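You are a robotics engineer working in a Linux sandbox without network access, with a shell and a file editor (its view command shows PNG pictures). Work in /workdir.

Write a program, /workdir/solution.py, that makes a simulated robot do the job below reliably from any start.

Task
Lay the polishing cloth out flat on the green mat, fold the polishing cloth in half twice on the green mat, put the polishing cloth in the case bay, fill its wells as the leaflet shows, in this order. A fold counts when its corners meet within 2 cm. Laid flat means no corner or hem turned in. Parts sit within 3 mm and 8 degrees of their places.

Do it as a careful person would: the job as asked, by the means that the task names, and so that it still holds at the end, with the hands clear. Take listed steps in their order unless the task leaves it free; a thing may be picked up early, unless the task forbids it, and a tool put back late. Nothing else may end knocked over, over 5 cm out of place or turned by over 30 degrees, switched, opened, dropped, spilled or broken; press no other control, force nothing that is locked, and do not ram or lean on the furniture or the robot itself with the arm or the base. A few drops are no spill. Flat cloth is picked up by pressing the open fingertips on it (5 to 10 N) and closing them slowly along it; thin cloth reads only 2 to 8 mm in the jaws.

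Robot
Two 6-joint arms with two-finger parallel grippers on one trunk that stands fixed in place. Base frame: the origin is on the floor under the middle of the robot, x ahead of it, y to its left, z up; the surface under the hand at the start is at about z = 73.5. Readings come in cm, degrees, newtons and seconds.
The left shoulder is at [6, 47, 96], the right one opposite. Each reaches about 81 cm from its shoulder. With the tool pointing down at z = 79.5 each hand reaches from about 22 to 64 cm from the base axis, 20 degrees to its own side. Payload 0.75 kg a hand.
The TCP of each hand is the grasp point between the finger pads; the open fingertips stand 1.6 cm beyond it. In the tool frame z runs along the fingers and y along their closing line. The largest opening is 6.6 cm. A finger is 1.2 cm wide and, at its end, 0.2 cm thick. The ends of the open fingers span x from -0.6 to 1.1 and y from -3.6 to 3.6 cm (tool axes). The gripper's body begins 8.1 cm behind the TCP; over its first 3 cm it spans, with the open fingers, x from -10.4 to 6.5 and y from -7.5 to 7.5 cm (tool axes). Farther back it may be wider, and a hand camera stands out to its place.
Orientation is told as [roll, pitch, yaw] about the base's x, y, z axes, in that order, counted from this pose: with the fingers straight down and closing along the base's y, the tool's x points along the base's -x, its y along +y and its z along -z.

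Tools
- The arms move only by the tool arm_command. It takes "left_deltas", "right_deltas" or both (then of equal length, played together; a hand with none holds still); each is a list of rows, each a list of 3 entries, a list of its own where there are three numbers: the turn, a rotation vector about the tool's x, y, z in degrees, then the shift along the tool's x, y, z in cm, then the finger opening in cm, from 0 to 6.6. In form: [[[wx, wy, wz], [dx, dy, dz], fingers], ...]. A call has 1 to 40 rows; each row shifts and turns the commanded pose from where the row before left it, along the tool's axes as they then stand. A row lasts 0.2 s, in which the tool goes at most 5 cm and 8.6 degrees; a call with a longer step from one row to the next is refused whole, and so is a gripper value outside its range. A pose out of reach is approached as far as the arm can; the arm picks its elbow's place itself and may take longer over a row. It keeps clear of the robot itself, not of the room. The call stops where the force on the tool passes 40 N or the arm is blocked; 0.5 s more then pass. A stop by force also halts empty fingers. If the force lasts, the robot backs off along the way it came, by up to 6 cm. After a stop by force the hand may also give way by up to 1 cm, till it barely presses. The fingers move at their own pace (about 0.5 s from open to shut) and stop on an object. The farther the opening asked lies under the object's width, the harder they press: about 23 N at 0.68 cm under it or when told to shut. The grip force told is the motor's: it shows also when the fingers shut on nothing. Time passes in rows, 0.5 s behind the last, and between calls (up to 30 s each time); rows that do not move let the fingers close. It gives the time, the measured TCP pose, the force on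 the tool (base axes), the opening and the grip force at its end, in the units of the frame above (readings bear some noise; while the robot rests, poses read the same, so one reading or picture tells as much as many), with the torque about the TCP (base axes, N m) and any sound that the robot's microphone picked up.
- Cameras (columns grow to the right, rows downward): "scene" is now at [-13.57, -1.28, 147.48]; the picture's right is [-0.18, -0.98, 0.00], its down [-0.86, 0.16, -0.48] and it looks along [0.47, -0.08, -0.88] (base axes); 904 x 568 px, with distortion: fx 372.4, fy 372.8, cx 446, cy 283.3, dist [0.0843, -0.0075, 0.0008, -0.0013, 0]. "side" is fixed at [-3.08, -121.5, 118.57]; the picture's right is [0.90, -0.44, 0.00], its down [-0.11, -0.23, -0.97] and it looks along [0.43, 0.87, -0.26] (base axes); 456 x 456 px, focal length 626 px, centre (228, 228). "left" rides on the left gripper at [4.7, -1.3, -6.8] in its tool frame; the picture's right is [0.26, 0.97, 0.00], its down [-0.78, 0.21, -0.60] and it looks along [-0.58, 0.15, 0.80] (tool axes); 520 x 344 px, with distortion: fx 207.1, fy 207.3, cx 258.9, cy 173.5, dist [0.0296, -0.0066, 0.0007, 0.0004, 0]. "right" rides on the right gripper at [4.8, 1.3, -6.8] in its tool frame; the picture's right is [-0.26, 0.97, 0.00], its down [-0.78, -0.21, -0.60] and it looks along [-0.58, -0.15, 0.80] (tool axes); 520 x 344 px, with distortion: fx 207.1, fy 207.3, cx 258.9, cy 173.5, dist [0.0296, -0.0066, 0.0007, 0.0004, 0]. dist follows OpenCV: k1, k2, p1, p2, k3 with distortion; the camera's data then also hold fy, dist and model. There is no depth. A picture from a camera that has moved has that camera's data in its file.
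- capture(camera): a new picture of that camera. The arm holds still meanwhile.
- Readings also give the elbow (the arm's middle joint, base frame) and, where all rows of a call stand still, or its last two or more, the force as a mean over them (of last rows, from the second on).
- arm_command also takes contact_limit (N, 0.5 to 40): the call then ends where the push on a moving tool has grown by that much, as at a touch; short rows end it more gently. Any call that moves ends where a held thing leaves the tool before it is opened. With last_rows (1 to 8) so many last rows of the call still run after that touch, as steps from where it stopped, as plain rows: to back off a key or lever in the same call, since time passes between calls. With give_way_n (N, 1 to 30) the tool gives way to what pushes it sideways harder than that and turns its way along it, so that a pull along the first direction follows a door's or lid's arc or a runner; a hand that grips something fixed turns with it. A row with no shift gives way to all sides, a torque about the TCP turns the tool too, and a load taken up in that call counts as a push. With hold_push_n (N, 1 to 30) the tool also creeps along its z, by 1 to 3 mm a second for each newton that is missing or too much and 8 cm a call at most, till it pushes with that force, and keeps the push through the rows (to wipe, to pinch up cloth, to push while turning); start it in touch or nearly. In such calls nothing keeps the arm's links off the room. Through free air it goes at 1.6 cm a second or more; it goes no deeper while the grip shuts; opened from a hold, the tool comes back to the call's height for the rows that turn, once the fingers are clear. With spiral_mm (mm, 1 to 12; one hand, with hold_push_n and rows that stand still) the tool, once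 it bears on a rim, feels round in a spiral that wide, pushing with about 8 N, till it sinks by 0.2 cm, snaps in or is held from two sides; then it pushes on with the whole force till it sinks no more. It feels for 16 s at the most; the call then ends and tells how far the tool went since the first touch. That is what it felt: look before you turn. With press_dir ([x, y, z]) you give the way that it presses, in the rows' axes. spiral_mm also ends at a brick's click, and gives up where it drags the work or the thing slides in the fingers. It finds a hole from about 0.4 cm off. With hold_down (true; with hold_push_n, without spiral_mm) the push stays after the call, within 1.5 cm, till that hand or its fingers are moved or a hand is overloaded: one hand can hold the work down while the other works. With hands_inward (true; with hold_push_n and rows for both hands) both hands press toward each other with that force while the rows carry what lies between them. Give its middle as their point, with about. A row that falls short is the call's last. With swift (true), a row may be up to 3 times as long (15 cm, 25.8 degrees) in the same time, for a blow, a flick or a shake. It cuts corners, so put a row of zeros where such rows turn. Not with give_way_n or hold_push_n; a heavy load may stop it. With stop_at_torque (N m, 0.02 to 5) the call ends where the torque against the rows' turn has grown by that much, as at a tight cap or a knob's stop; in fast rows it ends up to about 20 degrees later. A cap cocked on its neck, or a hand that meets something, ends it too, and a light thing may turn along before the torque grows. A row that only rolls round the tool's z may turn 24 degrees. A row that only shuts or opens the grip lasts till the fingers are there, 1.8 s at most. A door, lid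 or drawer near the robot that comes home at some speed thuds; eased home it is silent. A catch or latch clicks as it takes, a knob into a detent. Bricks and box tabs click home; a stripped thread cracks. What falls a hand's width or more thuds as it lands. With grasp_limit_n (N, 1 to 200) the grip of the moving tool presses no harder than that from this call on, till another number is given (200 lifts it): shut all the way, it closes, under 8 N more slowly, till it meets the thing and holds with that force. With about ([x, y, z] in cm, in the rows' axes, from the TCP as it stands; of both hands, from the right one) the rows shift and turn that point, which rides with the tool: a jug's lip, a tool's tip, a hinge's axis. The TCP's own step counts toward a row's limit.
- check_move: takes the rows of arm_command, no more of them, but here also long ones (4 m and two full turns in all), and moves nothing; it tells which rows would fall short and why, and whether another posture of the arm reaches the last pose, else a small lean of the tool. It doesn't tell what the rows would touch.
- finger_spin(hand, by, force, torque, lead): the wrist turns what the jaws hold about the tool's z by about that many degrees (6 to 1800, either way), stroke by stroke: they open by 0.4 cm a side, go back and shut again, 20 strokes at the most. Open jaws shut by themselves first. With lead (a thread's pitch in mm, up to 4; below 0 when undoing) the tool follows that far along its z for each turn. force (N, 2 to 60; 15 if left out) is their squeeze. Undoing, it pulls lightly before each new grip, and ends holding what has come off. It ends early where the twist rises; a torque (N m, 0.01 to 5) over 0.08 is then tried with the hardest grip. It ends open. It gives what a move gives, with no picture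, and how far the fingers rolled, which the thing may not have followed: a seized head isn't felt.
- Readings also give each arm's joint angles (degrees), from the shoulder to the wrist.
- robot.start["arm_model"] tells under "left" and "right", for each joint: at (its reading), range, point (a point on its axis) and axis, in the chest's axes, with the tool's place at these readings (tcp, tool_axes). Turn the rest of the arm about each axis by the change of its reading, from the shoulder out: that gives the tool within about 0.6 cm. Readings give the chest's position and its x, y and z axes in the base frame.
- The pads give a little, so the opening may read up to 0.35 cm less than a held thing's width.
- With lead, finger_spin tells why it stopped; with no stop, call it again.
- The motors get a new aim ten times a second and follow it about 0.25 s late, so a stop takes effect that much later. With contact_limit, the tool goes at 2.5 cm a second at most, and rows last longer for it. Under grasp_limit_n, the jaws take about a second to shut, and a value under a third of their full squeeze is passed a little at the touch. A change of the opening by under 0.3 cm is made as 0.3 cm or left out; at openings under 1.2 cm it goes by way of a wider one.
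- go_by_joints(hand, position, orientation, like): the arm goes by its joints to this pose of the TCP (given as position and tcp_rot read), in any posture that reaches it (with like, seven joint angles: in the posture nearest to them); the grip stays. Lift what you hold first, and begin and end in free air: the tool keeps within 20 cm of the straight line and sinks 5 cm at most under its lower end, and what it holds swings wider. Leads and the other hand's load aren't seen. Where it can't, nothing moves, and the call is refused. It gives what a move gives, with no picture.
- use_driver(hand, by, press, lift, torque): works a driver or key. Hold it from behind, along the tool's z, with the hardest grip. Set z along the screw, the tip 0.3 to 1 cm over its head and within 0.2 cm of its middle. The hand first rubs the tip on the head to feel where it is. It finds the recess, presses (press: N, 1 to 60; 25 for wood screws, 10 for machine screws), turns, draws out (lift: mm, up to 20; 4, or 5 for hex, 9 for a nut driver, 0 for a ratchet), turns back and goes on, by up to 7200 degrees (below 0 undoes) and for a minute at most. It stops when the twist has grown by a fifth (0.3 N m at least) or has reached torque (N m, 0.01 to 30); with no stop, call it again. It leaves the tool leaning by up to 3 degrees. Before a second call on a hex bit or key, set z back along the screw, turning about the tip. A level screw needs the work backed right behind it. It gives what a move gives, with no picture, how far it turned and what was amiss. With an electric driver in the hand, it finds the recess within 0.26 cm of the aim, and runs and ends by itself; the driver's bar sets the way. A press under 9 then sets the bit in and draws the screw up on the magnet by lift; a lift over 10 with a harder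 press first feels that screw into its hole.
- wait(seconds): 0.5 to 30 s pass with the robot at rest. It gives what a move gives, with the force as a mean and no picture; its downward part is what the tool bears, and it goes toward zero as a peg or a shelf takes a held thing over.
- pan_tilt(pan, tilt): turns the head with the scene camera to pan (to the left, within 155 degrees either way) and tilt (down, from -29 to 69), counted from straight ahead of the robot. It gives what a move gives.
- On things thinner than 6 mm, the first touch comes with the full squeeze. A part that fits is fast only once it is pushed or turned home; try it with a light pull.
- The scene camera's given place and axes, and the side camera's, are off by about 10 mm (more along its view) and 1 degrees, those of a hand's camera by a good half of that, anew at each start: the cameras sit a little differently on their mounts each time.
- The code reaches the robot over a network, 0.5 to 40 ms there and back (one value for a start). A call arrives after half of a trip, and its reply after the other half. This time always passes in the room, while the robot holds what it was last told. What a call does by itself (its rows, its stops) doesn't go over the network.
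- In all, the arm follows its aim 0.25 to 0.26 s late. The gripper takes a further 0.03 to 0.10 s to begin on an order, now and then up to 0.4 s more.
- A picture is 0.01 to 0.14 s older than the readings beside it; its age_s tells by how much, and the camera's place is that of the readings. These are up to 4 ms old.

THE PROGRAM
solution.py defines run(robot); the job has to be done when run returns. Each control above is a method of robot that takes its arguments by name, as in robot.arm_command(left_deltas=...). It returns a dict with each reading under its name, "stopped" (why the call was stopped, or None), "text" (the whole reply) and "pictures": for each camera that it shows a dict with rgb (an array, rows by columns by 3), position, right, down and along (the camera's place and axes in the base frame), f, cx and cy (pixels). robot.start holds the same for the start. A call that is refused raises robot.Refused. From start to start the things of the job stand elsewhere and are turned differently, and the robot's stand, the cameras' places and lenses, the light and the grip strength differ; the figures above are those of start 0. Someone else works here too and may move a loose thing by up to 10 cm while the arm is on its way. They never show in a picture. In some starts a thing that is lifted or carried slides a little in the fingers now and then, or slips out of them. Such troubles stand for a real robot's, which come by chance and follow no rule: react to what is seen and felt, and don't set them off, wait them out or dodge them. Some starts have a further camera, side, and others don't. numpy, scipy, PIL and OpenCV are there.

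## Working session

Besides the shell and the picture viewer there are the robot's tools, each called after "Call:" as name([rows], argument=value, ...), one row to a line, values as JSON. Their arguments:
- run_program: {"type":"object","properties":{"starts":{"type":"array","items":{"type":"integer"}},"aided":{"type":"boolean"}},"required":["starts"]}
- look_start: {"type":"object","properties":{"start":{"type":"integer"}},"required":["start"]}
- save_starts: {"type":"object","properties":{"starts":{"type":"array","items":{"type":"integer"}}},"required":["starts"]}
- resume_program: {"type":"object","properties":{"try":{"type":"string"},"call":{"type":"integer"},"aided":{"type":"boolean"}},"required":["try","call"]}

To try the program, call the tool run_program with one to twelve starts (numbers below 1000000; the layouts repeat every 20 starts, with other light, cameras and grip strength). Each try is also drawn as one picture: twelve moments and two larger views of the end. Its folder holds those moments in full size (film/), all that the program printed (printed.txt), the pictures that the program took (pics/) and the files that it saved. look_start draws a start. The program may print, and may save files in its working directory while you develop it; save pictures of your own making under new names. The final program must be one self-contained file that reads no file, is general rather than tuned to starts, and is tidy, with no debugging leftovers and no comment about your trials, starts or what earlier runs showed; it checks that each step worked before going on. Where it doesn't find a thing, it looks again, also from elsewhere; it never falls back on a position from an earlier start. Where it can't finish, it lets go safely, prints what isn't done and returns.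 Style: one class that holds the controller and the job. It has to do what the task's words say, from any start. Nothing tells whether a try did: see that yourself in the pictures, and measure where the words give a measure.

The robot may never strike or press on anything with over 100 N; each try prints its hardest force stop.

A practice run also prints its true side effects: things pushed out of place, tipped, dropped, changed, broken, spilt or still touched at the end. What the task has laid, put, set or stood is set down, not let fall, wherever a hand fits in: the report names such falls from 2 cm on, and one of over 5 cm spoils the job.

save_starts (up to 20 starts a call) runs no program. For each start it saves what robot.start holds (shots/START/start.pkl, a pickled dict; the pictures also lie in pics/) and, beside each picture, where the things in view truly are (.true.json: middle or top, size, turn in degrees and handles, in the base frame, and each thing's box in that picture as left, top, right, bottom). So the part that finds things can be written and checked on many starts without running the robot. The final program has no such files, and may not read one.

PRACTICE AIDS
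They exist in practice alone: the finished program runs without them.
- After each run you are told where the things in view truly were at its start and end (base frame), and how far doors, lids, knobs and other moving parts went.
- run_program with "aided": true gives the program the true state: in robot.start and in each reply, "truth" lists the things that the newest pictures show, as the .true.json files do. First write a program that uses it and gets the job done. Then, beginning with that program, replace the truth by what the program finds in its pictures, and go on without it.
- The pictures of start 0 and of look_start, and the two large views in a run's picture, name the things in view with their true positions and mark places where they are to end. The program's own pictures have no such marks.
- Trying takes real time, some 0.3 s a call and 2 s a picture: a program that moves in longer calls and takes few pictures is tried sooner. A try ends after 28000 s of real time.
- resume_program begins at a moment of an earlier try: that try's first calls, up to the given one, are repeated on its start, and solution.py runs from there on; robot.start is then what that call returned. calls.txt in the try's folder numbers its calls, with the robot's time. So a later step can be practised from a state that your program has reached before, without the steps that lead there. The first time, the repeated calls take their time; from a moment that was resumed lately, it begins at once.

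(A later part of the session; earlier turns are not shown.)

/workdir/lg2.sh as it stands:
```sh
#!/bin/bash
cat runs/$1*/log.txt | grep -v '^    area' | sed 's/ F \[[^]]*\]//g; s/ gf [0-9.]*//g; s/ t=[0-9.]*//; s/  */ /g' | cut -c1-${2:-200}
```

Call:
run_program(starts=[760,762,764,766,767,770,771,773,776,777,778,779], aided=true)

```text
start 760: the program ran to its end; ended at 272 s after 219 calls; force stops 0; side effects: none; picture: runs/114_start760/film.png
truly, at the start (base frame, cm): polishing cloth middle [51.6, 38.3, 74.9], its own corners [[55.9, 45.3, 72.0], [48.5, 39.7, 73.6], [42.5, 30.1, 73.6], [62.6, 35.6, 73.6]], 27% lying open; green mat top [51.0, 6.0, 73.7], turned -90.0 degrees; case bay top [56.5, -25.0, 73.9], turned -90.0 degrees; lens spray middle [32.7, -27.9, 77.9], turned 76.0 degrees; dust blower middle [41.3, -27.2, 77.9], turned -83.0 degrees; swab tube middle [33.1, -17.2, 77.3], turned -169.0 degrees; dusting brush middle [42.0, -33.4, 77.1], turned -109.0 degrees; grease pot middle [41.3, -20.6, 75.3], turned 159.0 degrees; colour filter middle [36.6, -38.0, 75.1], turned -121.0 degrees; colour filter middle [49.2, -49.6, 75.1], turned 172.0 degrees; optics care case middle [56.5, -30.0, 74.7], turned -90.0 degrees
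truly, at the end (base frame, cm): polishing cloth middle [56.2, -27.4, 74.5], its own corners [[48.3, -21.0, 74.0], [48.8, -21.1, 74.2], [49.1, -20.8, 74.9], [47.5, -23.3, 74.4]], 26% lying open; green mat top [51.0, 6.0, 73.7], turned -90.0 degrees; case bay top [56.5, -25.1, 73.9], turned -90.0 degrees; lens spray middle [32.7, -27.9, 77.9], turned 76.0 degrees; dust blower middle [41.3, -27.2, 77.9], turned -83.0 degrees; swab tube middle [33.1, -17.2, 77.3], turned -169.0 degrees; dusting brush middle [42.0, -33.4, 77.1], turned -109.0 degrees; grease pot middle [41.3, -20.6, 75.3], turned 159.0 degrees; colour filter middle [36.6, -38.0, 75.1], turned -121.0 degrees; colour filter middle [49.2, -49.6, 75.1], turned 172.0 degrees; narrow copper plate middle [37.0, -49.5, 74.9], turned -90.0 degrees; wide copper plate middle [37.0, -54.5, 74.9], turned -90.0 degrees; plate rest middle [37.0, -58.5, 74.1], turned 0.0 degrees; wide copper plate middle [37.0, -61.3, 74.9], turned -90.0 degrees; narrow copper plate middle [37.0, -66.7, 74.9], turned -90.0 degrees; lower cell frame middle [47.0, -60.0, 74.1], turned -90.0 degrees

start 762: the program ran to its end; ended at 283 s after 224 calls; force stops 0; side effects: none; picture: runs/114_start762/film.png
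truly, at the start (base frame, cm): polishing cloth middle [46.0, 44.3, 74.4], its own corners [[39.5, 51.6, 64.7], [42.0, 45.5, 73.6], [42.3, 31.7, 73.6], [52.9, 46.0, 73.8]], 24% lying open; green mat top [46.0, 11.0, 73.7], turned -90.0 degrees; case bay top [51.5, -20.0, 73.9], turned -90.0 degrees; lens spray middle [27.3, -31.8, 77.9], turned 96.0 degrees; dust blower middle [34.7, -25.2, 77.9], turned -6.0 degrees; swab tube middle [39.6, -44.9, 77.3], turned 174.0 degrees; dusting brush middle [33.4, -31.0, 77.1], turned 93.0 degrees; grease pot middle [27.3, -12.3, 75.3], turned -8.0 degrees; colour filter middle [34.8, -18.8, 75.1], turned -117.0 degrees; colour filter middle [34.9, -37.1, 75.1], turned 33.0 degrees; optics care case middle [51.5, -25.0, 74.7], turned -90.0 degrees; narrow copper plate middle [32.0, -44.5, 74.9], turned -90.0 degrees; wide copper plate middle [32.0, -49.5, 74.9], turned -90.0 degrees; plate rest middle [32.0, -53.5, 74.1], turned 0.0 degrees; lower cell frame middle [42.0, -55.0, 74.1], turned -90.0 degrees; wide copper plate middle [32.0, -56.3, 74.9], turned -90.0 degrees
truly, at the end (base frame, cm): polishing cloth middle [51.3, -21.3, 74.5], its own corners [[43.9, -15.4, 74.0], [43.3, -15.8, 74.0], [42.9, -16.3, 74.9], [45.9, -15.3, 74.0]], 25% lying open; green mat top [46.0, 11.0, 73.7], turned -90.0 degrees; case bay top [51.5, -20.0, 73.9], turned -90.0 degrees; lens spray middle [27.3, -31.8, 77.9], turned 96.0 degrees; dust blower middle [34.7, -25.2, 77.9], turned -6.0 degrees; swab tube middle [39.6, -44.9, 77.3], turned 174.0 degrees; dusting brush middle [33.4, -31.0, 77.1], turned 93.0 degrees; grease pot middle [27.3, -12.3, 75.3], turned -8.0 degrees; colour filter middle [34.8, -18.8, 75.1], turned -117.0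 degrees; colour filter middle [34.9, -37.1, 75.1], turned 33.0 degrees; narrow copper plate middle [32.0, -44.5, 74.9], turned -90.0 degrees; wide copper plate middle [32.0, -49.5, 74.9], turned -90.0 degrees; wide copper plate middle [32.0, -56.3, 74.9], turned -90.0 degrees; plate rest middle [32.0, -53.5, 74.1], turned 0.0 degrees; narrow copper plate middle [32.0, -61.7, 74.9], turned -90.0 degrees; lower cell frame middle [42.0, -55.0, 74.1], turned -90.0 degrees

start 764: the program ran to its end; ended at 325 s after 257 calls; force stops 2, the hardest at 40 N; side effects: none; picture: runs/114_start764/film.png
truly, at the start (base frame, cm): polishing cloth middle [50.1, 27.2, 75.3], its own corners [[50.8, 34.2, 73.6], [46.3, 26.8, 73.6], [49.2, 13.9, 73.8], [59.5, 32.4, 73.6]], 26% lying open; green mat top [51.0, 1.0, 73.7], turned -90.0 degrees; case bay top [56.5, -30.0, 73.9], turned -90.0 degrees; lens spray middle [31.9, -44.8, 77.9], turned -91.0 degrees; dust blower middle [39.4, -31.6, 77.9], turned 161.0 degrees; swab tube middle [41.1, -40.1, 77.3], turned 78.0 degrees; dusting brush middle [38.8, -25.9, 77.1], turned -176.0 degrees; grease pot middle [33.8, -20.1, 75.3], turned -129.0 degrees; colour filter middle [33.2, -39.1, 75.1], turned -27.0 degrees; colour filter middle [32.5, -31.4, 75.1], turned -113.0 degrees; optics care case middle [56.5, -35.0, 74.7], turned -90.0 degrees; narrow copper plate middle [37.0, -54.5, 74.9], turned -90.0 degrees; wide copper plate middle [37.0, -59.5, 74.9], turned -90.0 degrees
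truly, at the end (base frame, cm): polishing cloth middle [56.6, -30.3, 74.3], its own corners [[49.3, -22.2, 74.0], [51.8, -22.0, 74.4], [50.3, -24.0, 75.1], [48.4, -24.7, 74.3]], 28% lying open; green mat top [51.0, 1.0, 73.7], turned -90.0 degrees; case bay top [56.5, -30.0, 73.9], turned -90.0 degrees; lens spray middle [31.9, -44.8, 77.9], turned -91.0 degrees; dust blower middle [39.4, -31.6, 77.9], turned 161.0 degrees; swab tube middle [41.1, -40.1, 77.3], turned 78.0 degrees; dusting brush middle [38.8, -25.9, 77.1], turned -176.0 degrees; grease pot middle [33.8, -20.1, 75.3], turned -129.0 degrees; colour filter middle [33.2, -39.1, 75.1], turned -27.0 degrees; colour filter middle [32.5, -31.4, 75.1], turned -113.0 degrees; narrow copper plate middle [37.0, -54.5, 74.9], turned -90.0 degrees; wide copper plate middle [37.0, -59.5, 74.9], turned -90.0 degrees; plate rest middle [37.0, -63.5, 74.1], turned 0.0 degrees; wide copper plate middle [37.0, -66.3, 74.9], turned -90.0 degrees; narrow copper plate middle [37.0, -71.7, 74.9], turned -90.0 degrees; lower cell frame middle [47.0, -65.0, 74.1], turned -90.0 degrees

start 766: the program ran to its end; ended at 313 s after 249 calls; force stops 1, the hardest at 40 N; side effects: none; picture: runs/114_start766/film.png
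truly, at the start (base frame, cm): polishing cloth middle [48.8, 33.4, 75.1], its own corners [[54.1, 39.4, 74.1], [46.3, 36.4, 73.6], [38.2, 24.5, 73.8], [60.5, 33.7, 73.6]], 31% lying open; green mat top [46.0, 6.0, 73.7], turned -90.0 degrees; case bay top [51.5, -25.0, 73.9], turned -90.0 degrees; lens spray middle [27.2, -37.0, 77.9], turned 3.0 degrees; dust blower middle [35.7, -38.6, 77.9], turned -172.0 degrees; swab tube middle [27.4, -18.0, 77.3], turned 63.0 degrees; dusting brush middle [33.2, -16.8, 77.1], turned 59.0 degrees; grease pot middle [36.1, -29.6, 75.3], turned 61.0 degrees; colour filter middle [42.9, -48.6, 75.1], turned 167.0 degrees; colour filter middle [29.4, -22.8, 75.1], turned -178.0 degrees; optics care case middle [51.5, -30.0, 74.7], turned -90.0 degrees; narrow copper plate middle [32.0, -49.5, 74.9], turned -90.0 degrees; leaflet middle [77.6, -19.6, 86.8], turned -93.0 degrees; wide copper plate middle [32.0, -54.5, 74.9], turned -90.0 degrees
truly, at the end (base frame, cm): polishing cloth middle [54.1, -22.9, 75.3], its own corners [[58.6, -13.8, 76.5], [44.0, -15.4, 76.1], [47.8, -21.5, 74.0], [53.3, -16.7, 74.2]], 28% lying open; green mat top [46.0, 6.0, 73.7], turned -90.0 degrees; case bay top [51.5, -25.0, 73.9], turned -90.0 degrees; lens spray middle [27.2, -37.0, 77.9], turned 3.0 degrees; dust blower middle [35.7, -38.6, 77.9], turned -172.0 degrees; swab tube middle [27.4, -18.0, 77.3], turned 63.0 degrees; dusting brush middle [33.2, -16.8, 77.1], turned 59.0 degrees; grease pot middle [36.1, -29.6, 75.3], turned 61.0 degrees; colour filter middle [42.9, -48.6, 75.1], turned 167.0 degrees; colour filter middle [29.4, -22.8, 75.1], turned -178.0 degrees; narrow copper plate middle [32.0, -49.5, 74.9], turned -90.0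 degrees; wide copper plate middle [32.0, -54.5, 74.9], turned -90.0 degrees; plate rest middle [32.0, -58.5, 74.1], turned 0.0 degrees; wide copper plate middle [32.0, -61.3, 74.9], turned -90.0 degrees; narrow copper plate middle [32.0, -66.7, 74.9], turned -90.0 degrees; lower cell frame middle [42.0, -60.0, 74.1], turned -90.0 degrees

start 767: the program ran to its end; ended at 265 s after 207 calls; force stops 1, the hardest at 40 N; side effects: none; picture: runs/114_start767/film.png
truly, at the start (base frame, cm): polishing cloth middle [44.8, 22.6, 75.2], its own corners [[48.9, 28.4, 74.7], [41.8, 24.7, 73.6], [36.3, 14.6, 73.8], [55.6, 21.6, 73.6]], 25% lying open; green mat top [51.0, -4.0, 73.7], turned -90.0 degrees; case bay top [56.5, -35.0, 73.9], turned -90.0 degrees; lens spray middle [33.5, -46.0, 77.9], turned -143.0 degrees; dust blower middle [41.6, -35.1, 77.9], turned -109.0 degrees; swab tube middle [30.6, -26.1, 77.3], turned -20.0 degrees; dusting brush middle [32.9, -50.8, 77.1], turned 14.0 degrees; grease pot middle [36.7, -27.6, 75.3], turned 53.0 degrees; colour filter middle [40.0, -41.1, 75.1], turned -78.0 degrees; colour filter middle [34.5, -39.5, 75.1], turned -114.0 degrees; optics care case middle [56.5, -40.0, 74.7], turned -90.0 degrees; narrow copper plate middle [37.0, -59.5, 74.9], turned -90.0 degrees; wide copper plate middle [37.0, -64.5, 74.9], turned -90.0 degrees
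truly, at the end (base frame, cm): polishing cloth middle [41.3, 6.0, 74.5], its own corners [[43.2, 21.2, 73.6], [44.7, 3.4, 73.8], [48.0, -2.0, 74.1], [47.0, 17.3, 73.6]], 37% lying open; green mat top [51.0, -4.0, 73.7], turned -90.0 degrees; case bay top [56.5, -35.0, 73.9], turned -90.0 degrees; lens spray middle [33.5, -46.0, 77.9], turned -143.0 degrees; dust blower middle [41.6, -35.1, 77.9], turned -109.0 degrees; swab tube middle [30.6, -26.1, 77.3], turned -20.0 degrees; dusting brush middle [32.9, -50.8, 77.1], turned 14.0 degrees; grease pot middle [36.7, -27.6, 75.3], turned 53.0 degrees; colour filter middle [40.0, -41.1, 75.1], turned -78.0 degrees; colour filter middle [34.5, -39.5, 75.1], turned -114.0 degrees; narrow copper plate middle [37.0, -59.5, 74.9], turned -90.0 degrees; wide copper plate middle [37.0, -64.5, 74.9], turned -90.0 degrees; plate rest middle [37.0, -68.5, 74.1], turned 0.0 degrees; wide copper plate middle [37.0, -71.3, 74.9], turned -90.0 degrees; narrow copper plate middle [37.0, -76.7, 74.9], turned -90.0 degrees; lower cell frame middle [47.0, -70.0, 74.1], turned -90.0 degrees

start 770: the program ran to its end; ended at 173 s after 132 calls; force stops 1, the hardest at 40 N; side effects: none; picture: runs/114_start770/film.png
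truly, at the start (base frame, cm): polishing cloth middle [52.9, 33.4, 75.2], its own corners [[55.8, 40.5, 74.0], [49.8, 33.8, 73.6], [48.8, 22.7, 73.8], [61.7, 35.8, 73.6]], 23% lying open; green mat top [46.0, 11.0, 73.7], turned -90.0 degrees; case bay top [51.5, -20.0, 73.9], turned -90.0 degrees; lens spray middle [38.0, -10.2, 77.9], turned 1.0 degrees; dust blower middle [35.4, -16.2, 77.9], turned -95.0 degrees; swab tube middle [35.5, -36.8, 77.3], turned -8.0 degrees; dusting brush middle [28.3, -29.5, 77.1], turned -26.0 degrees; grease pot middle [29.6, -22.3, 75.3], turned -70.0 degrees; colour filter middle [34.3, -31.9, 75.1], turned 98.0 degrees; colour filter middle [28.8, -14.8, 75.1], turned 86.0 degrees; optics care case middle [51.5, -25.0, 74.7], turned -90.0 degrees; narrow copper plate middle [32.0, -44.5, 74.9], turned -90.0 degrees
truly, at the end (base frame, cm): polishing cloth middle [43.4, 11.7, 73.9], its own corners [[57.4, 19.9, 73.8], [40.8, -3.8, 73.8], [41.0, -4.3, 74.3], [57.7, 20.3, 73.9]], 52% lying open; green mat top [46.0, 11.0, 73.7], turned -90.0 degrees; case bay top [51.5, -20.0, 73.9], turned -90.0 degrees; lens spray middle [38.0, -10.2, 77.9], turned 1.0 degrees; dust blower middle [35.4, -16.2, 77.9], turned -95.0 degrees; swab tube middle [35.5, -36.8, 77.3], turned -8.0 degrees; dusting brush middle [28.3, -29.5, 77.1], turned -26.0 degrees; grease pot middle [29.6, -22.3, 75.3], turned -70.0 degrees; colour filter middle [34.3, -31.9, 75.1], turned 98.0 degrees; colour filter middle [28.8, -14.8, 75.1], turned 86.0 degrees; narrow copper plate middle [32.0, -44.5, 74.9], turned -90.0 degrees; wide copper plate middle [32.0, -49.5, 74.9], turned -90.0 degrees; wide copper plate middle [32.0, -56.3, 74.9], turned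 -90.0 degrees; plate rest middle [32.0, -53.5, 74.1], turned 0.0 degrees; narrow copper plate middle [32.0, -61.7, 74.9], turned -90.0 degrees; lower cell frame middle [42.0, -55.0, 74.1], turned -90.0 degrees

start 771: the program ran to its end; ended at 365 s after 304 calls; force stops 0; side effects: none; picture: runs/114_start771/film.png
truly, at the start (base frame, cm): polishing cloth middle [51.0, 36.2, 75.2], its own corners [[56.2, 41.9, 74.3], [47.5, 38.7, 73.6], [40.8, 27.7, 73.9], [62.0, 33.3, 73.6]], 28% lying open; green mat top [51.0, 11.0, 73.7], turned -90.0 degrees; case bay top [56.5, -20.0, 73.9], turned -90.0 degrees; lens spray middle [39.2, -21.0, 77.9], turned -94.0 degrees; dust blower middle [41.4, -31.5, 77.9], turned 17.0 degrees; swab tube middle [43.1, -42.2, 77.3], turned -54.0 degrees; dusting brush middle [41.6, -13.8, 77.1], turned -69.0 degrees; grease pot middle [49.8, -44.0, 75.3], turned 5.0 degrees; colour filter middle [32.0, -37.3, 75.1], turned -30.0 degrees; colour filter middle [35.0, -28.4, 75.1], turned -117.0 degrees; optics care case middle [56.5, -25.0, 74.7], turned -90.0 degrees; narrow copper plate middle [37.0, -44.5, 74.9], turned -90.0 degrees; wide copper plate middle [37.0, -49.5, 74.9], turned -90.0 degrees; plate rest middle [37.0, -53.5, 74.1], turned 0.0 degrees
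truly, at the end (base frame, cm): polishing cloth middle [44.8, -0.7, 74.2], its own corners [[37.8, -7.4, 73.8], [37.4, -6.9, 73.9], [39.5, -7.9, 76.4], [39.3, -8.3, 74.0]], 26% lying open; green mat top [51.0, 11.0, 73.7], turned -90.0 degrees; case bay top [56.5, -20.0, 73.9], turned -90.0 degrees; lens spray middle [39.2, -21.0, 77.9], turned -94.0 degrees; dust blower middle [41.4, -31.5, 77.9], turned 17.0 degrees; swab tube middle [43.1, -42.2, 77.3], turned -54.0 degrees; dusting brush middle [41.6, -13.8, 77.1], turned -69.0 degrees; grease pot middle [49.8, -44.0, 75.3], turned 5.0 degrees; colour filter middle [32.0, -37.3, 75.1], turned -30.0 degrees; colour filter middle [35.0, -28.4, 75.1], turned -117.0 degrees; narrow copper plate middle [37.0, -44.5, 74.9], turned -90.0 degrees; wide copper plate middle [37.0, -49.5, 74.9], turned -90.0 degrees; wide copper plate middle [37.0, -56.3, 74.9], turned -90.0 degrees; plate rest middle [37.0, -53.5, 74.1], turned 0.0 degrees; narrow copper plate middle [37.0, -61.7, 74.9], turned -90.0 degrees; lower cell frame middle [47.0, -55.0, 74.1], turned -90.0 degrees

start 773: the program ran to its end; ended at 303 s after 229 calls; force stops 1, the hardest at 40 N; side effects: none; picture: runs/114_start773/film.png
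truly, at the start (base frame, cm): polishing cloth middle [50.3, 35.8, 75.2], its own corners [[53.8, 40.3, 74.3], [46.8, 37.6, 73.6], [42.0, 27.9, 73.8], [62.1, 34.9, 73.6]], 27% lying open; green mat top [51.0, 11.0, 73.7], turned -90.0 degrees; case bay top [56.5, -20.0, 73.9], turned -90.0 degrees; lens spray middle [37.1, -23.0, 77.9], turned 18.0 degrees; dust blower middle [42.6, -17.0, 77.9], turned 162.0 degrees; swab tube middle [53.9, -43.8, 77.3], turned -106.0 degrees; dusting brush middle [34.7, -36.2, 77.1], turned 60.0 degrees; grease pot middle [32.2, -12.0, 75.3], turned -5.0 degrees; colour filter middle [40.2, -37.9, 75.1], turned -55.0 degrees; colour filter middle [41.6, -10.9, 75.1], turned -88.0 degrees; optics care case middle [56.5, -25.0, 74.7], turned -90.0 degrees; narrow copper plate middle [37.0, -44.5, 74.9], turned -90.0 degrees; wide copper plate middle [37.0, -49.5, 74.9], turned -90.0 degrees
truly, at the end (base frame, cm): polishing cloth middle [43.1, 12.9, 74.5], its own corners [[51.8, 25.9, 73.8], [42.1, 12.5, 73.8], [44.0, 11.3, 73.8], [51.7, 25.3, 74.0]], 39% lying open; green mat top [51.0, 11.0, 73.7], turned -90.0 degrees; case bay top [56.5, -20.0, 73.9], turned -90.0 degrees; lens spray middle [37.1, -23.0, 77.9], turned 18.0 degrees; dust blower middle [42.6, -17.0, 77.9], turned 162.0 degrees; swab tube middle [53.9, -43.8, 77.3], turned -106.0 degrees; dusting brush middle [34.7, -36.2, 77.1], turned 60.0 degrees; grease pot middle [32.2, -12.0, 75.3], turned -5.0 degrees; colour filter middle [40.2, -37.9, 75.1], turned -55.0 degrees; colour filter middle [41.6, -10.9, 75.1], turned -88.0 degrees; wide copper plate middle [37.0, -49.5, 74.9], turned -90.0 degrees; narrow copper plate middle [37.0, -44.5, 74.9], turned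 -90.0 degrees; wide copper plate middle [37.0, -56.3, 74.9], turned -90.0 degrees; plate rest middle [37.0, -53.5, 74.1], turned 0.0 degrees; narrow copper plate middle [37.0, -61.7, 74.9], turned -90.0 degrees; lower cell frame middle [47.0, -55.0, 74.1], turned -90.0 degrees

start 776: the program ran to its end; ended at 277 s after 224 calls; force stops 1, the hardest at 40 N; side effects: none; picture: runs/114_start776/film.png
truly, at the start (base frame, cm): polishing cloth middle [53.9, 31.5, 75.1], its own corners [[58.1, 37.3, 74.4], [50.8, 34.1, 73.6], [44.6, 22.0, 73.8], [65.3, 31.5, 73.6]], 29% lying open; green mat top [51.0, 6.0, 73.7], turned -90.0 degrees; case bay top [56.5, -25.0, 73.9], turned -90.0 degrees; lens spray middle [40.6, -23.8, 77.9], turned 167.0 degrees; dust blower middle [41.1, -33.0, 77.9], turned -13.0 degrees; swab tube middle [41.8, -40.3, 77.3], turned -88.0 degrees; dusting brush middle [33.5, -27.0, 77.1], turned 90.0 degrees; grease pot middle [31.8, -33.6, 75.3], turned 25.0 degrees; colour filter middle [59.1, -48.8, 75.1], turned -75.0 degrees; colour filter middle [41.3, -15.7, 75.1], turned 53.0 degrees; optics care case middle [56.5, -30.0, 74.7], turned -90.0 degrees; narrow copper plate middle [37.0, -49.5, 74.9], turned -90.0 degrees; wide copper plate middle [37.0, -54.5, 74.9], turned -90.0 degrees; plate rest middle [37.0, -58.5, 74.1], turned 0.0 degrees; lower cell frame middle [47.0, -60.0, 74.1], turned -90.0 degrees; wide copper plate middle [37.0, -61.3, 74.9], turned -90.0 degrees
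truly, at the end (base frame, cm): polishing cloth middle [43.9, -7.6, 74.5], its own corners [[37.6, -13.6, 73.8], [37.1, -12.4, 73.8], [37.3, -15.1, 74.9], [39.7, -15.1, 76.4]], 26% lying open; green mat top [51.0, 6.0, 73.7], turned -90.0 degrees; case bay top [56.5, -25.0, 73.9], turned -90.0 degrees; lens spray middle [40.6, -23.8, 77.9], turned 167.0 degrees; dust blower middle [41.1, -33.0, 77.9], turned -13.0 degrees; swab tube middle [41.8, -40.3, 77.3], turned -88.0 degrees; dusting brush middle [33.5, -27.0, 77.1], turned 90.0 degrees; grease pot middle [31.8, -33.6, 75.3], turned 25.0 degrees; colour filter middle [59.1, -48.8, 75.1], turned -75.0 degrees; colour filter middle [42.0, -16.2, 75.1], turned 81.0 degrees; narrow copper plate middle [37.0, -49.5, 74.9], turned -90.0 degrees; wide copper plate middle [37.0, -54.5, 74.9], turned -90.0 degrees; plate rest middle [37.0, -58.5, 74.1], turned 0.0 degrees; wide copper plate middle [37.0, -61.3, 74.9], turned -90.0 degrees; narrow copper plate middle [37.0, -66.7, 74.9], turned -90.0 degrees; lower cell frame middle [47.0, -60.0, 74.1], turned -90.0 degrees

start 777: the program ran to its end; ended at 245 s after 181 calls; force stops 0; side effects: none; picture: runs/114_start777/film.png
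truly, at the start (base frame, cm): polishing cloth middle [44.2, 39.7, 74.5], its own corners [[40.0, 45.7, 63.8], [41.1, 39.7, 73.6], [39.2, 27.4, 73.6], [52.0, 40.5, 73.6]], 22% lying open; green mat top [46.0, 6.0, 73.7], turned -90.0 degrees; case bay top [51.5, -25.0, 73.9], turned -90.0 degrees; lens spray middle [26.7, -16.2, 77.9], turned -145.0 degrees; dust blower middle [31.6, -36.1, 77.9], turned 172.0 degrees; swab tube middle [31.1, -28.8, 77.3], turned 33.0 degrees; dusting brush middle [38.8, -39.2, 77.1], turned -89.0 degrees; grease pot middle [33.9, -17.9, 75.3], turned -84.0 degrees; colour filter middle [27.8, -42.2, 75.1], turned -81.0 degrees; colour filter middle [36.7, -24.0, 75.1], turned -114.0 degrees; optics care case middle [51.5, -30.0, 74.7], turned -90.0 degrees; narrow copper plate middle [32.0, -49.5, 74.9], turned -90.0 degrees; leaflet middle [76.1, -25.0, 86.8], turned -89.0 degrees; wide copper plate middle [32.0, -54.5, 74.9], turned -90.0 degrees
truly, at the end (base frame, cm): polishing cloth middle [43.5, 6.2, 73.9], its own corners [[53.5, 20.4, 73.9], [29.7, 21.7, 73.8], [28.3, -8.1, 74.2], [58.1, -8.5, 73.8]], 92% lying open; green mat top [46.0, 6.0, 73.7], turned -90.0 degrees; case bay top [51.5, -25.0, 73.9], turned -90.0 degrees; lens spray middle [26.7, -16.2, 77.9], turned -145.0 degrees; dust blower middle [31.6, -36.1, 77.9], turned 172.0 degrees; swab tube middle [31.1, -28.8, 77.3], turned 33.0 degrees; dusting brush middle [38.8, -39.2, 77.1], turned -89.0 degrees; grease pot middle [33.9, -17.9, 75.3], turned -84.0 degrees; colour filter middle [27.8, -42.2, 75.1], turned -81.0 degrees; colour filter middle [36.7, -24.0, 75.1], turned -114.0 degrees; narrow copper plate middle [32.0, -49.5, 74.9], turned -90.0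 degrees; wide copper plate middle [32.0, -54.5, 74.9], turned -90.0 degrees; plate rest middle [32.0, -58.5, 74.1], turned 0.0 degrees; wide copper plate middle [32.0, -61.3, 74.9], turned -90.0 degrees; narrow copper plate middle [32.0, -66.7, 74.9], turned -90.0 degrees; lower cell frame middle [42.0, -60.0, 74.1], turned -90.0 degrees

start 778: the program ran to its end; ended at 222 s after 175 calls; force stops 0; side effects: none; picture: runs/114_start778/film.png
truly, at the start (base frame, cm): polishing cloth middle [54.7, 29.1, 75.2], its own corners [[58.4, 35.3, 74.8], [51.5, 30.9, 73.6], [46.8, 17.5, 73.8], [65.4, 31.6, 73.6]], 29% lying open; green mat top [51.0, 1.0, 73.7], turned -90.0 degrees; case bay top [56.5, -30.0, 73.9], turned -90.0 degrees; lens spray middle [42.5, -37.4, 77.9], turned -29.0 degrees; dust blower middle [39.7, -30.0, 77.9], turned 77.0 degrees; swab tube middle [30.9, -32.7, 77.3], turned 176.0 degrees; dusting brush middle [33.3, -27.3, 77.1], turned 138.0 degrees; grease pot middle [33.4, -38.2, 75.3], turned -158.0 degrees; colour filter middle [34.6, -45.6, 75.1], turned -137.0 degrees; colour filter middle [37.0, -22.0, 75.1], turned 104.0 degrees; optics care case middle [56.5, -35.0, 74.7], turned -90.0 degrees; narrow copper plate middle [37.0, -54.5, 74.9], turned -90.0 degrees
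truly, at the end (base frame, cm): polishing cloth middle [48.2, 1.5, 73.8], its own corners [[33.1, 15.9, 74.3], [33.8, -13.7, 74.2], [63.3, -13.2, 74.2], [62.0, 15.5, 73.8]], 100% lying open; green mat top [51.0, 1.0, 73.7], turned -90.0 degrees; case bay top [56.5, -30.0, 73.9], turned -90.0 degrees; lens spray middle [42.5, -37.4, 77.9], turned -29.0 degrees; dust blower middle [39.7, -30.0, 77.9], turned 77.0 degrees; swab tube middle [30.9, -32.7, 77.3], turned 176.0 degrees; dusting brush middle [33.3, -27.3, 77.1], turned 138.0 degrees; grease pot middle [33.4, -38.2, 75.3], turned -158.0 degrees; colour filter middle [34.6, -45.6, 75.1], turned -137.0 degrees; colour filter middle [37.0, -22.0, 75.1], turned 104.0 degrees; narrow copper plate middle [37.0, -54.5, 74.9], turned -90.0 degrees; wide copper plate middle [37.0, -59.5, 74.9], turned -90.0 degrees; plate rest middle [37.0, -63.5, 74.1], turned 0.0 degrees; wide copper plate middle [37.0, -66.3, 74.9], turned -90.0 degrees; narrow copper plate middle [37.0, -71.7, 74.9], turned -90.0 degrees; lower cell frame middle [47.0, -65.0, 74.1], turned -90.0 degrees

start 779: the program ran to its end; ended at 247 s after 181 calls; force stops 0; side effects: none; picture: runs/114_start779/film.png
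truly, at the start (base frame, cm): polishing cloth middle [54.1, 36.4, 74.0], its own corners [[49.9, 42.3, 64.3], [50.6, 35.6, 73.6], [52.3, 21.6, 73.6], [65.8, 40.3, 70.2]], 29% lying open; green mat top [51.0, 1.0, 73.7], turned -90.0 degrees; case bay top [56.5, -30.0, 73.9], turned -90.0 degrees; lens spray middle [33.3, -28.9, 77.9], turned -7.0 degrees; dust blower middle [39.3, -36.7, 77.9], turned -105.0 degrees; swab tube middle [30.3, -50.6, 77.3], turned -45.0 degrees; dusting brush middle [41.6, -29.7, 77.1], turned -76.0 degrees; grease pot middle [38.9, -44.9, 75.3], turned -172.0 degrees; colour filter middle [31.4, -34.9, 75.1], turned -80.0 degrees; colour filter middle [37.0, -22.0, 75.1], turned 81.0 degrees; optics care case middle [56.5, -35.0, 74.7], turned -90.0 degrees; narrow copper plate middle [37.0, -54.5, 74.9], turned -90.0 degrees; wide copper plate middle [37.0, -59.5, 74.9], turned -90.0 degrees; plate rest middle [37.0, -63.5, 74.1], turned 0.0 degrees
truly, at the end (base frame, cm): polishing cloth middle [44.4, 9.0, 74.7], its own corners [[54.3, 18.2, 74.7], [42.1, 6.2, 75.1], [41.8, 6.5, 73.8], [54.7, 19.1, 73.9]], 38% lying open; green mat top [51.0, 1.0, 73.7], turned -90.0 degrees; case bay top [56.5, -30.0, 73.9], turned -90.0 degrees; lens spray middle [33.3, -28.9, 77.9], turned -7.0 degrees; dust blower middle [39.3, -36.7, 77.9], turned -105.0 degrees; swab tube middle [30.3, -50.6, 77.3], turned -45.0 degrees; dusting brush middle [41.6, -29.7, 77.1], turned -76.0 degrees; grease pot middle [38.9, -44.9, 75.3], turned -172.0 degrees; colour filter middle [31.4, -34.9, 75.1], turned -80.0 degrees; colour filter middle [37.0, -22.0, 75.1], turned 81.0 degrees; narrow copper plate middle [37.0, -54.5, 74.9], turned -90.0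 degrees; wide copper plate middle [37.0, -59.5, 74.9], turned -90.0 degrees; plate rest middle [37.0, -63.5, 74.1], turned 0.0 degrees; wide copper plate middle [37.0, -66.3, 74.9], turned -90.0 degrees; narrow copper plate middle [37.0, -71.7, 74.9], turned -90.0 degrees; lower cell frame middle [47.0, -65.0, 74.1], turned -90.0 degrees
```

```bash
cd /workdir; for d in runs/114_start*; do echo == $d; grep -a -E "TRUE (strip|hung|tail|laid|end|raised|bay)|^R (p |both|var|fold|start|tail|stow|MEET|spots|timeout)|\] R (fold corner|spots|start|left)|^held|Error|STOP" $d/log.txt | sed 's/ t=[0-9.]*//' | cut -c1-150; done
```

```text
== runs/114_start760
R fold_once True 0.20/0.26 a446 [15.2 30.3]  @158 #4
TRUE strip [[-4.5, -14.8, 0.1], [-4.6, -15.5, 0.6], [10.1, 10.3, 0.1], [10.1, 10.4, 0.3]]
R var 0.3 False gaps 0.9 0.2
[120] R spots ['-40/32', '0/0'] scene fold [-17.2  -8.5]
R p r0.17
[138] R left 0.00
R both True 0.17
held [[-0.0, -0.5, 0.0], [0.1, -0.7, 0.7]]
[145] R fold corner [-16.3  -9.3] at [-15.4  -8.3]
R p l0.20
[159] R start [-16.5 -13. ] span 12.1
TRUE hung [[-28.5, -12.9, 32.5], [-28.6, -13.0, 33.2], [-31.0, -14.0, 4.4], [-24.2, -15.5, 6.0]] [-27.88 -12.91  32.47] 0.17
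TRUE tail [[4.1, -13.5, 6.4], [3.7, -13.8, 6.9], [-16.8, -15.3, 0.1], [-14.9, -16.8, 0.6]] [  4.39 -12.91   6.46] 0.17
R tail [ 1.9 -1.5  0.5] held 0.7
TRUE laid [[-16.6, -13.1, 0.8], [-16.8, -13.3, 1.4], [-17.3, -14.9, 0.1], [-14.9, -16.8, 0.6]] [-16.18 -12.8    0.77] 0.17
R fold_again True 0.20 a246 [15.5 17.2] SP 4.34 @229 #7
TRUE end [[-16.9, -13.2, 0.6], [-17.5, -13.4, 0.7], [-17.3, -14.9, 0.1], [-14.8, -16.8, 0.6]]
TRUE raised [[-18.0, -13.3, 0.3], [-19.1, -13.3, 0.6], [-18.4, -14.9, 0.1], [-15.0, -16.9, 0.6]]
R stow_cloth True 0.26 a255 [15.9 17.8] SP 3.01 @262 #8
TRUE bay [[-2.2, -27.1, 0.5], [-1.9, -26.8, 1.2], [-2.7, -27.0, 0.3], [-3.5, -29.3, 0.7]]
R MEET False
== runs/114_start762
R fold_once True 0.28/0.22 a447 [15.2 30.2]  @170 #4
TRUE strip [[-4.0, -15.1, 0.1], [-4.0, -15.6, 0.8], [11.2, 9.6, 0.1], [11.4, 9.8, 0.7]]
R var 0.8 False gaps 0.9 0.7
[125] R spots ['-40/32', '0/0'] scene fold [-16.4  -8.1]
R p r0.15
[142] R left 0.00
R both True 0.15
held [[0.3, -0.5, 0.0], [0.3, -0.5, 1.1]]
[149] R fold corner [-16.7  -9.7] at [-15.3  -9.1]
R p l0.40
[162] R start [-16.5 -15.5] span 12.3
TRUE hung [[-28.1, -15.5, 32.0], [-28.0, -15.4, 33.1], [-24.4, -13.5, 3.8], [-23.8, -13.4, 4.6]] [-27.88 -15.06  32.34] 0.12
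TRUE tail [[4.7, -15.7, 7.2], [4.6, -15.9, 8.2], [-16.0, -17.0, 0.2], [-14.8, -17.9, 0.1]] [  4.59 -15.16   7.06] 0.12
R tail [ 1.2 -0.9 -0.1] held 1.0
TRUE laid [[-15.5, -16.9, 1.2], [-15.4, -16.8, 2.2], [-16.0, -17.0, 0.1], [-14.8, -17.9, 0.1]] [-15.34 -16.55   0.6 ] 0.12
R fold_again True 0.40 a230 [15.2 16.2] SP 2.32 @238 #7
TRUE end [[-16.4, -17.2, 0.2], [-16.5, -17.4, 1.6], [-16.0, -17.0, 0.1], [-14.8, -17.9, 0.1]]
TRUE raised [[-16.2, -17.8, 0.1], [-16.2, -17.9, 1.3], [-16.3, -17.3, 0.1], [-14.8, -18.0, 0.1]]
R stow_cloth True 0.34 a213 [15.9 16.1] SP 3.29 @273 #8
TRUE bay [[-2.7, -26.8, 0.3], [-3.1, -27.3, 1.2], [-2.1, -26.4, 0.3], [-0.1, -26.3, 0.3]]
R MEET True
== runs/114_start764
  [52] STOP stopped in row 2 (left hand): the force on the tool passed its limit at 40 N (the readings are from after the stop); the commanded pose is
R fold_once True 0.22/0.22 a443 [15.1 30.3]  @173 #4
TRUE strip [[-4.2, -14.8, 0.1], [-4.1, -15.2, 0.9], [8.0, 11.4, 0.1], [8.2, 11.8, 0.1]]
R var 0.3 False gaps 0.9 0.4
[123] R spots ['-40/36', '0/0'] scene fold [-17.3  -9.5]
R p r0.22
[140] R left 0.00
R both True 0.22
held [[0.3, -0.6, -0.1], [0.4, -0.8, 0.8]]
[147] R fold corner [-17.2  -9.8] at [-16.3  -8.8]
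  [160] STOP stopped in row 2 (left hand): the force on the tool passed its limit at 40 N (the readings are from after the stop); the commanded pose i
R p l0.00
[168] R fold corner [-17.3  -9.7] at [-16.2  -8.8]
R p l0.00
[183] R fold corner [-17.4 -10. ] at [-16.   -9.2]
R p l0.22
[197] R start [-16.5 -10.3] span 12.2
TRUE hung [[-28.2, -11.1, 32.5], [-28.4, -11.3, 33.3], [-25.6, -9.6, 4.5], [-23.4, -11.5, 6.7]] [-28.49  -9.74  32.64] 0.18
TRUE tail [[4.2, -10.2, 6.9], [3.8, -10.5, 7.7], [-16.4, -9.5, 0.1], [-14.4, -11.5, 0.4]] [ 4.28 -9.71  7.14] 0.18
R tail [ 2.  -2.   0.3] held 0.9
TRUE laid [[-15.7, -7.7, 0.5], [-15.9, -7.9, 1.4], [-16.4, -9.6, 0.1], [-14.4, -11.5, 0.4]] [-15.43  -6.94   0.73] 0.15
R fold_again True 0.22 a245 [15.6 17.6] SP 5.01 @280 #7
TRUE end [[-16.3, -7.6, 0.3], [-17.1, -7.3, 0.8], [-16.5, -9.7, 0.1], [-14.4, -11.5, 0.4]]
TRUE raised [[-17.5, -7.5, 0.2], [-17.7, -7.5, 1.2], [-17.5, -9.8, 0.1], [-14.7, -11.5, 0.4]]
R stow_cloth True 0.18 a235 [16.8 18.4] SP 4.34 @314 #8
TRUE bay [[0.8, -23.0, 0.7], [-0.7, -25.0, 1.4], [-1.7, -23.2, 0.3], [-2.6, -25.7, 0.6]]
R MEET False
== runs/114_start766
  [51] STOP stopped in row 2 (left hand): the force on the tool passed its limit at 40 N (the readings are from after the stop); the commanded pose is
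R fold_once True 0.29/0.22 a441 [15.1 30.2]  @215 #6
TRUE strip [[-2.4, -14.9, 0.1], [-2.3, -14.8, 0.9], [11.5, 10.7, 0.1], [11.7, 11.0, 0.2]]
R var 0.8 True gaps 0.8 0.4
[174] R spots ['-50/32', '0/0'] scene fold [-15.1  -8.6]
R p r0.22
[192] R left 0.00
R both True 0.22
held [[0.5, -1.0, -0.1], [0.7, -1.0, 0.9]]
[199] R fold corner [-12.2  -9.5] at [-10.8  -8.8]
[201] R start [-16.4 -14.8] span 9.6
TRUE hung [[-28.4, -15.5, 32.5], [-28.4, -15.7, 33.9], [-28.5, -18.1, 7.2], [-28.5, -18.0, 8.5]] [-27.82 -14.61  32.58] 0.21
R fold_again False 0.22 a201 [12.  24.3] SP 12.69 @275 #7
TRUE end [[-11.1, -11.6, 0.1], [-11.5, -11.9, 1.4], [-4.0, -2.5, 0.1], [-0.5, -5.7, 0.1]]
TRUE raised [[-10.1, -11.7, 0.1], [-10.3, -12.6, 0.5], [-4.1, -2.5, 0.1], [-0.5, -5.6, 0.1]]
R stow_cloth True 0.24 a225 [17.5 18.1] SP 14.69 @307 #8
TRUE bay [[-2.0, -21.4, 2.4], [1.8, -27.5, 0.3], [12.6, -19.8, 2.8], [7.3, -22.7, 0.5]]
== runs/114_start767
R fold_once True 0.28/0.23 a443 [15.1 30.2]  @162 #4
TRUE strip [[-4.0, -13.5, 0.1], [-3.0, -15.5, 0.3], [7.7, 12.1, 0.1], [7.8, 12.1, 0.5]]
R var 0.3 False gaps 2.2 0.4
[121] R spots ['-60/32', '0/0'] scene fold [-16.4 -10.4]
R p r0.15
[138] R left 0.23
R both False 0.15
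held [[-2.4, -1.4, -4.5], [0.7, -0.7, 0.8]]
  [158] STOP stopped in row 1 (right hand): the force on the tool passed its limit at 40 N (the readings are from after the stop); the commanded pose 
R p r0.20
[167] R left 0.00
R both True 0.20
held [[-0.1, 0.7, 0.2], [0.9, -1.6, 2.6]]
[174] R fold corner [-13.4 -10.6] at [-12.6  -9.5]
R p l0.20
[191] R start [-16.5  -5.4] span 9.4
TRUE hung [[-27.1, -4.6, 32.5], [-28.7, -6.3, 35.1], [-25.3, -6.8, 6.5], [-21.5, -8.1, 9.0]] [-27.93  -5.32  32.46] 0.17
R fold_again False 0.20 a303 [19.4 23.9] SP 23.70 @261 #5
TRUE end [[-6.3, 7.4, 0.1], [-3.0, 2.0, 0.4], [-7.8, 25.2, -0.1], [-4.0, 21.3, -0.1]]
== runs/114_start770
  [52] STOP stopped in row 2 (left hand): the force on the tool passed its limit at 40 N (the readings are from after the stop); the commanded pose is
R fold_once True 0.26/0.22 a441 [15.1 30.3]  @168 #4
TRUE strip [[-5.2, -14.8, 0.1], [-5.0, -15.3, 0.6], [11.4, 8.9, 0.1], [11.7, 9.3, 0.2]]
R var 0.8 False gaps 0.7 0.5
R fold_again False - a441 [15.1 30.3]  @169 #5
TRUE end [[-5.2, -14.8, 0.1], [-5.0, -15.3, 0.6], [11.4, 8.9, 0.1], [11.7, 9.3, 0.2]]
== runs/114_start771
  [178] STOP stopped in row 5 (left hand): the held thing left the tool; the commanded pose is now the measured one
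R fold_once True 0.23 a429 [15.3 30. ]  @253 #6
TRUE strip [[-5.3, -15.2, 0.1], [-6.5, -15.1, 0.4], [11.2, 9.1, 0.1], [11.2, 8.8, 0.2]]
R var 0.3 False gaps 1.2 0.3
[205] R spots ['-40/32', '-10/8'] scene fold [-16.   -7.7]
R p r0.16
[224] R left 0.80
R both False 0.16
held [[-1.4, -3.4, -4.1], [-0.2, -1.0, 0.0]]
R p r0.18
[248] R left 0.00
R both True 0.18
held [[-0.3, -1.1, 0.1], [-0.4, -1.2, 2.4]]
[255] R fold corner [-15.1  -9.8] at [-14.1  -8.9]
R p l0.23
[269] R start [-16.5 -15.5] span 10.6
TRUE hung [[-29.3, -16.4, 32.2], [-28.7, -16.0, 35.1], [-27.2, -19.3, 6.3], [-27.1, -19.7, 7.9]] [-28.21 -15.27  32.37] 0.21
TRUE tail [[3.6, -15.6, 7.0], [5.0, -15.5, 10.9], [-13.1, -18.4, 0.1], [-11.7, -19.3, 0.3]] [  4.72 -15.23   7.31] 0.18
R tail [ 1.4 -0.9  0.2] held 4.1
TRUE laid [[-13.7, -18.0, 0.5], [-11.1, -17.7, 2.8], [-13.2, -18.4, 0.1], [-11.7, -19.3, 0.3]] [-12.42 -17.19   0.47] 0.18
R fold_again True 0.23 a233 [15.2 16.5] SP 3.41 @354 #9
TRUE end [[-13.6, -17.9, 0.2], [-11.5, -18.9, 2.7], [-13.2, -18.4, 0.1], [-11.7, -19.3, 0.3]]
R stow_cloth False - a233 [15.2 16.4] SP 3.41 @361 #10
TRUE bay [[-13.6, -17.9, 0.2], [-11.5, -18.9, 2.7], [-13.2, -18.4, 0.1], [-11.7, -19.3, 0.3]]
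== runs/114_start773
R fold_once True 0.24 a445 [15.2 30.4]  @216 #5
TRUE strip [[-4.7, -15.0, 0.1], [-4.5, -15.2, 0.6], [10.9, 9.8, 0.1], [11.1, 10.0, 0.2]]
R var 0.8 False gaps 0.6 0.3
[167] R spots ['-60/32', '0/4'] scene fold [-17.  -8.]
  [181] STOP stopped in row 2 (right hand): the force on the tool passed its limit at 40 N (the readings are from after the stop); the commanded pose 
R p r0.24
[191] R left 0.00
R both True 0.24
held [[0.6, -1.0, -0.1], [0.8, -1.2, 1.4]]
[198] R fold corner [-14.9  -9.4] at [-13.5  -8.8]
R p l0.12
[212] R start [-16.5 -15.5] span 9.8
TRUE hung [[-29.8, -16.3, 29.9], [-29.9, -16.6, 31.4], [-27.0, -16.9, 4.2], [-27.4, -18.1, 5.6]] [-28.82 -15.9   30.05] 0.24
R fold_again False 0.12 a344 [15.  26.4]  @299 #6
TRUE end [[-8.9, 1.5, 0.1], [-7.0, 0.3, 0.1], [0.8, 14.9, 0.1], [0.7, 14.3, 0.3]]
== runs/114_start776
  [52] STOP stopped in row 2 (left hand): the force on the tool passed its limit at 40 N (the readings are from after the stop); the commanded pose is
  [117] STOP stopped in row 6 (left hand): the held thing left the tool; the commanded pose is now the measured one
R fold_once True 0.25 a450 [15.2 30.5]  @186 #4
TRUE strip [[-5.5, -14.2, 0.1], [-4.1, -15.0, 1.8], [9.5, 10.6, 0.1], [9.6, 11.0, 0.5]]
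R var 0.3 True gaps 2.3 0.6
[144] R spots ['-40/32', '-10/0'] scene fold [-17.   -8.9]
R p r0.28
[162] R left 0.00
R both True 0.28
held [[0.4, -0.7, -0.5], [0.3, -1.6, 2.1]]
[169] R fold corner [-16.4 -10.1] at [-15.5  -9.2]
[171] R start [-16.5 -14.2] span 11.6
TRUE hung [[-28.5, -14.7, 31.8], [-29.4, -14.9, 34.5], [-31.3, -18.7, 8.1], [-30.5, -19.2, 9.4]] [-28.06 -14.19  32.52] 0.25
TRUE tail [[4.5, -14.2, 6.7], [3.0, -15.1, 8.8], [-13.2, -19.7, 0.8], [-11.6, -19.7, 3.4]] [  4.98 -13.94   7.45] 0.25
R tail [1.6 0.  2.6] held 2.7
TRUE laid [[-13.4, -19.2, 0.5], [-14.2, -19.5, 3.1], [-13.3, -19.7, 0.4], [-11.7, -19.6, 3.2]] [-12.85 -18.54   0.96] 0.25
R fold_again True 0.28 a225 [16.2 16.7] SP 4.92 @248 #7
TRUE end [[-14.3, -18.3, 0.1], [-15.0, -19.8, 2.1], [-13.4, -19.6, 0.0], [-11.3, -21.2, 2.7]]
TRUE raised [[-13.9, -18.4, 0.1], [-13.5, -21.2, 1.2], [-13.4, -19.6, 0.1], [-11.3, -21.1, 2.7]]
R stow_cloth False 0.00 a222 [16.2 16.6] SP 4.56 @271 #8
TRUE bay [[-13.9, -18.4, 0.1], [-13.7, -21.1, 1.2], [-13.4, -19.6, 0.1], [-11.3, -21.1, 2.7]]
== runs/114_start777
R timeout
== runs/114_start778
R timeout
== runs/114_start779
R fold_once True 0.28/0.28 a446 [15.5 30.3]  @163 #4
TRUE strip [[-3.5, -14.6, 0.1], [-3.4, -15.6, 1.6], [8.2, 11.5, 0.1], [8.0, 11.7, 0.2]]
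R var 0.8 False gaps 1.8 0.3
[120] R spots ['-40/38', '0/0'] scene fold [-16.8 -10.3]
  [133] STOP stopped in row 5 (right hand): the held thing left the tool; the commanded pose is now the measured one
R p r0.40
[141] R left 0.00
R both True 0.40
held [[0.9, -1.0, -0.2], [0.2, -1.9, 1.0]]
[148] R fold corner [-13.7 -11.5] at [-12.5 -10.6]
R p l0.23
[164] R start [-16.5  -9.8] span 8.7
TRUE hung [[-28.7, -10.7, 32.5], [-29.7, -10.3, 33.6], [-26.3, -12.9, 5.7], [-26.4, -13.5, 7.6]] [-27.84  -9.75  32.63] 0.4
R fold_again False 0.23 a314 [15.6 25.9] SP 18.07 @243 #5
TRUE end [[-8.9, 5.2, 1.4], [-9.2, 5.5, 0.1], [3.3, 17.2, 1.0], [3.7, 18.1, 0.2]]
```

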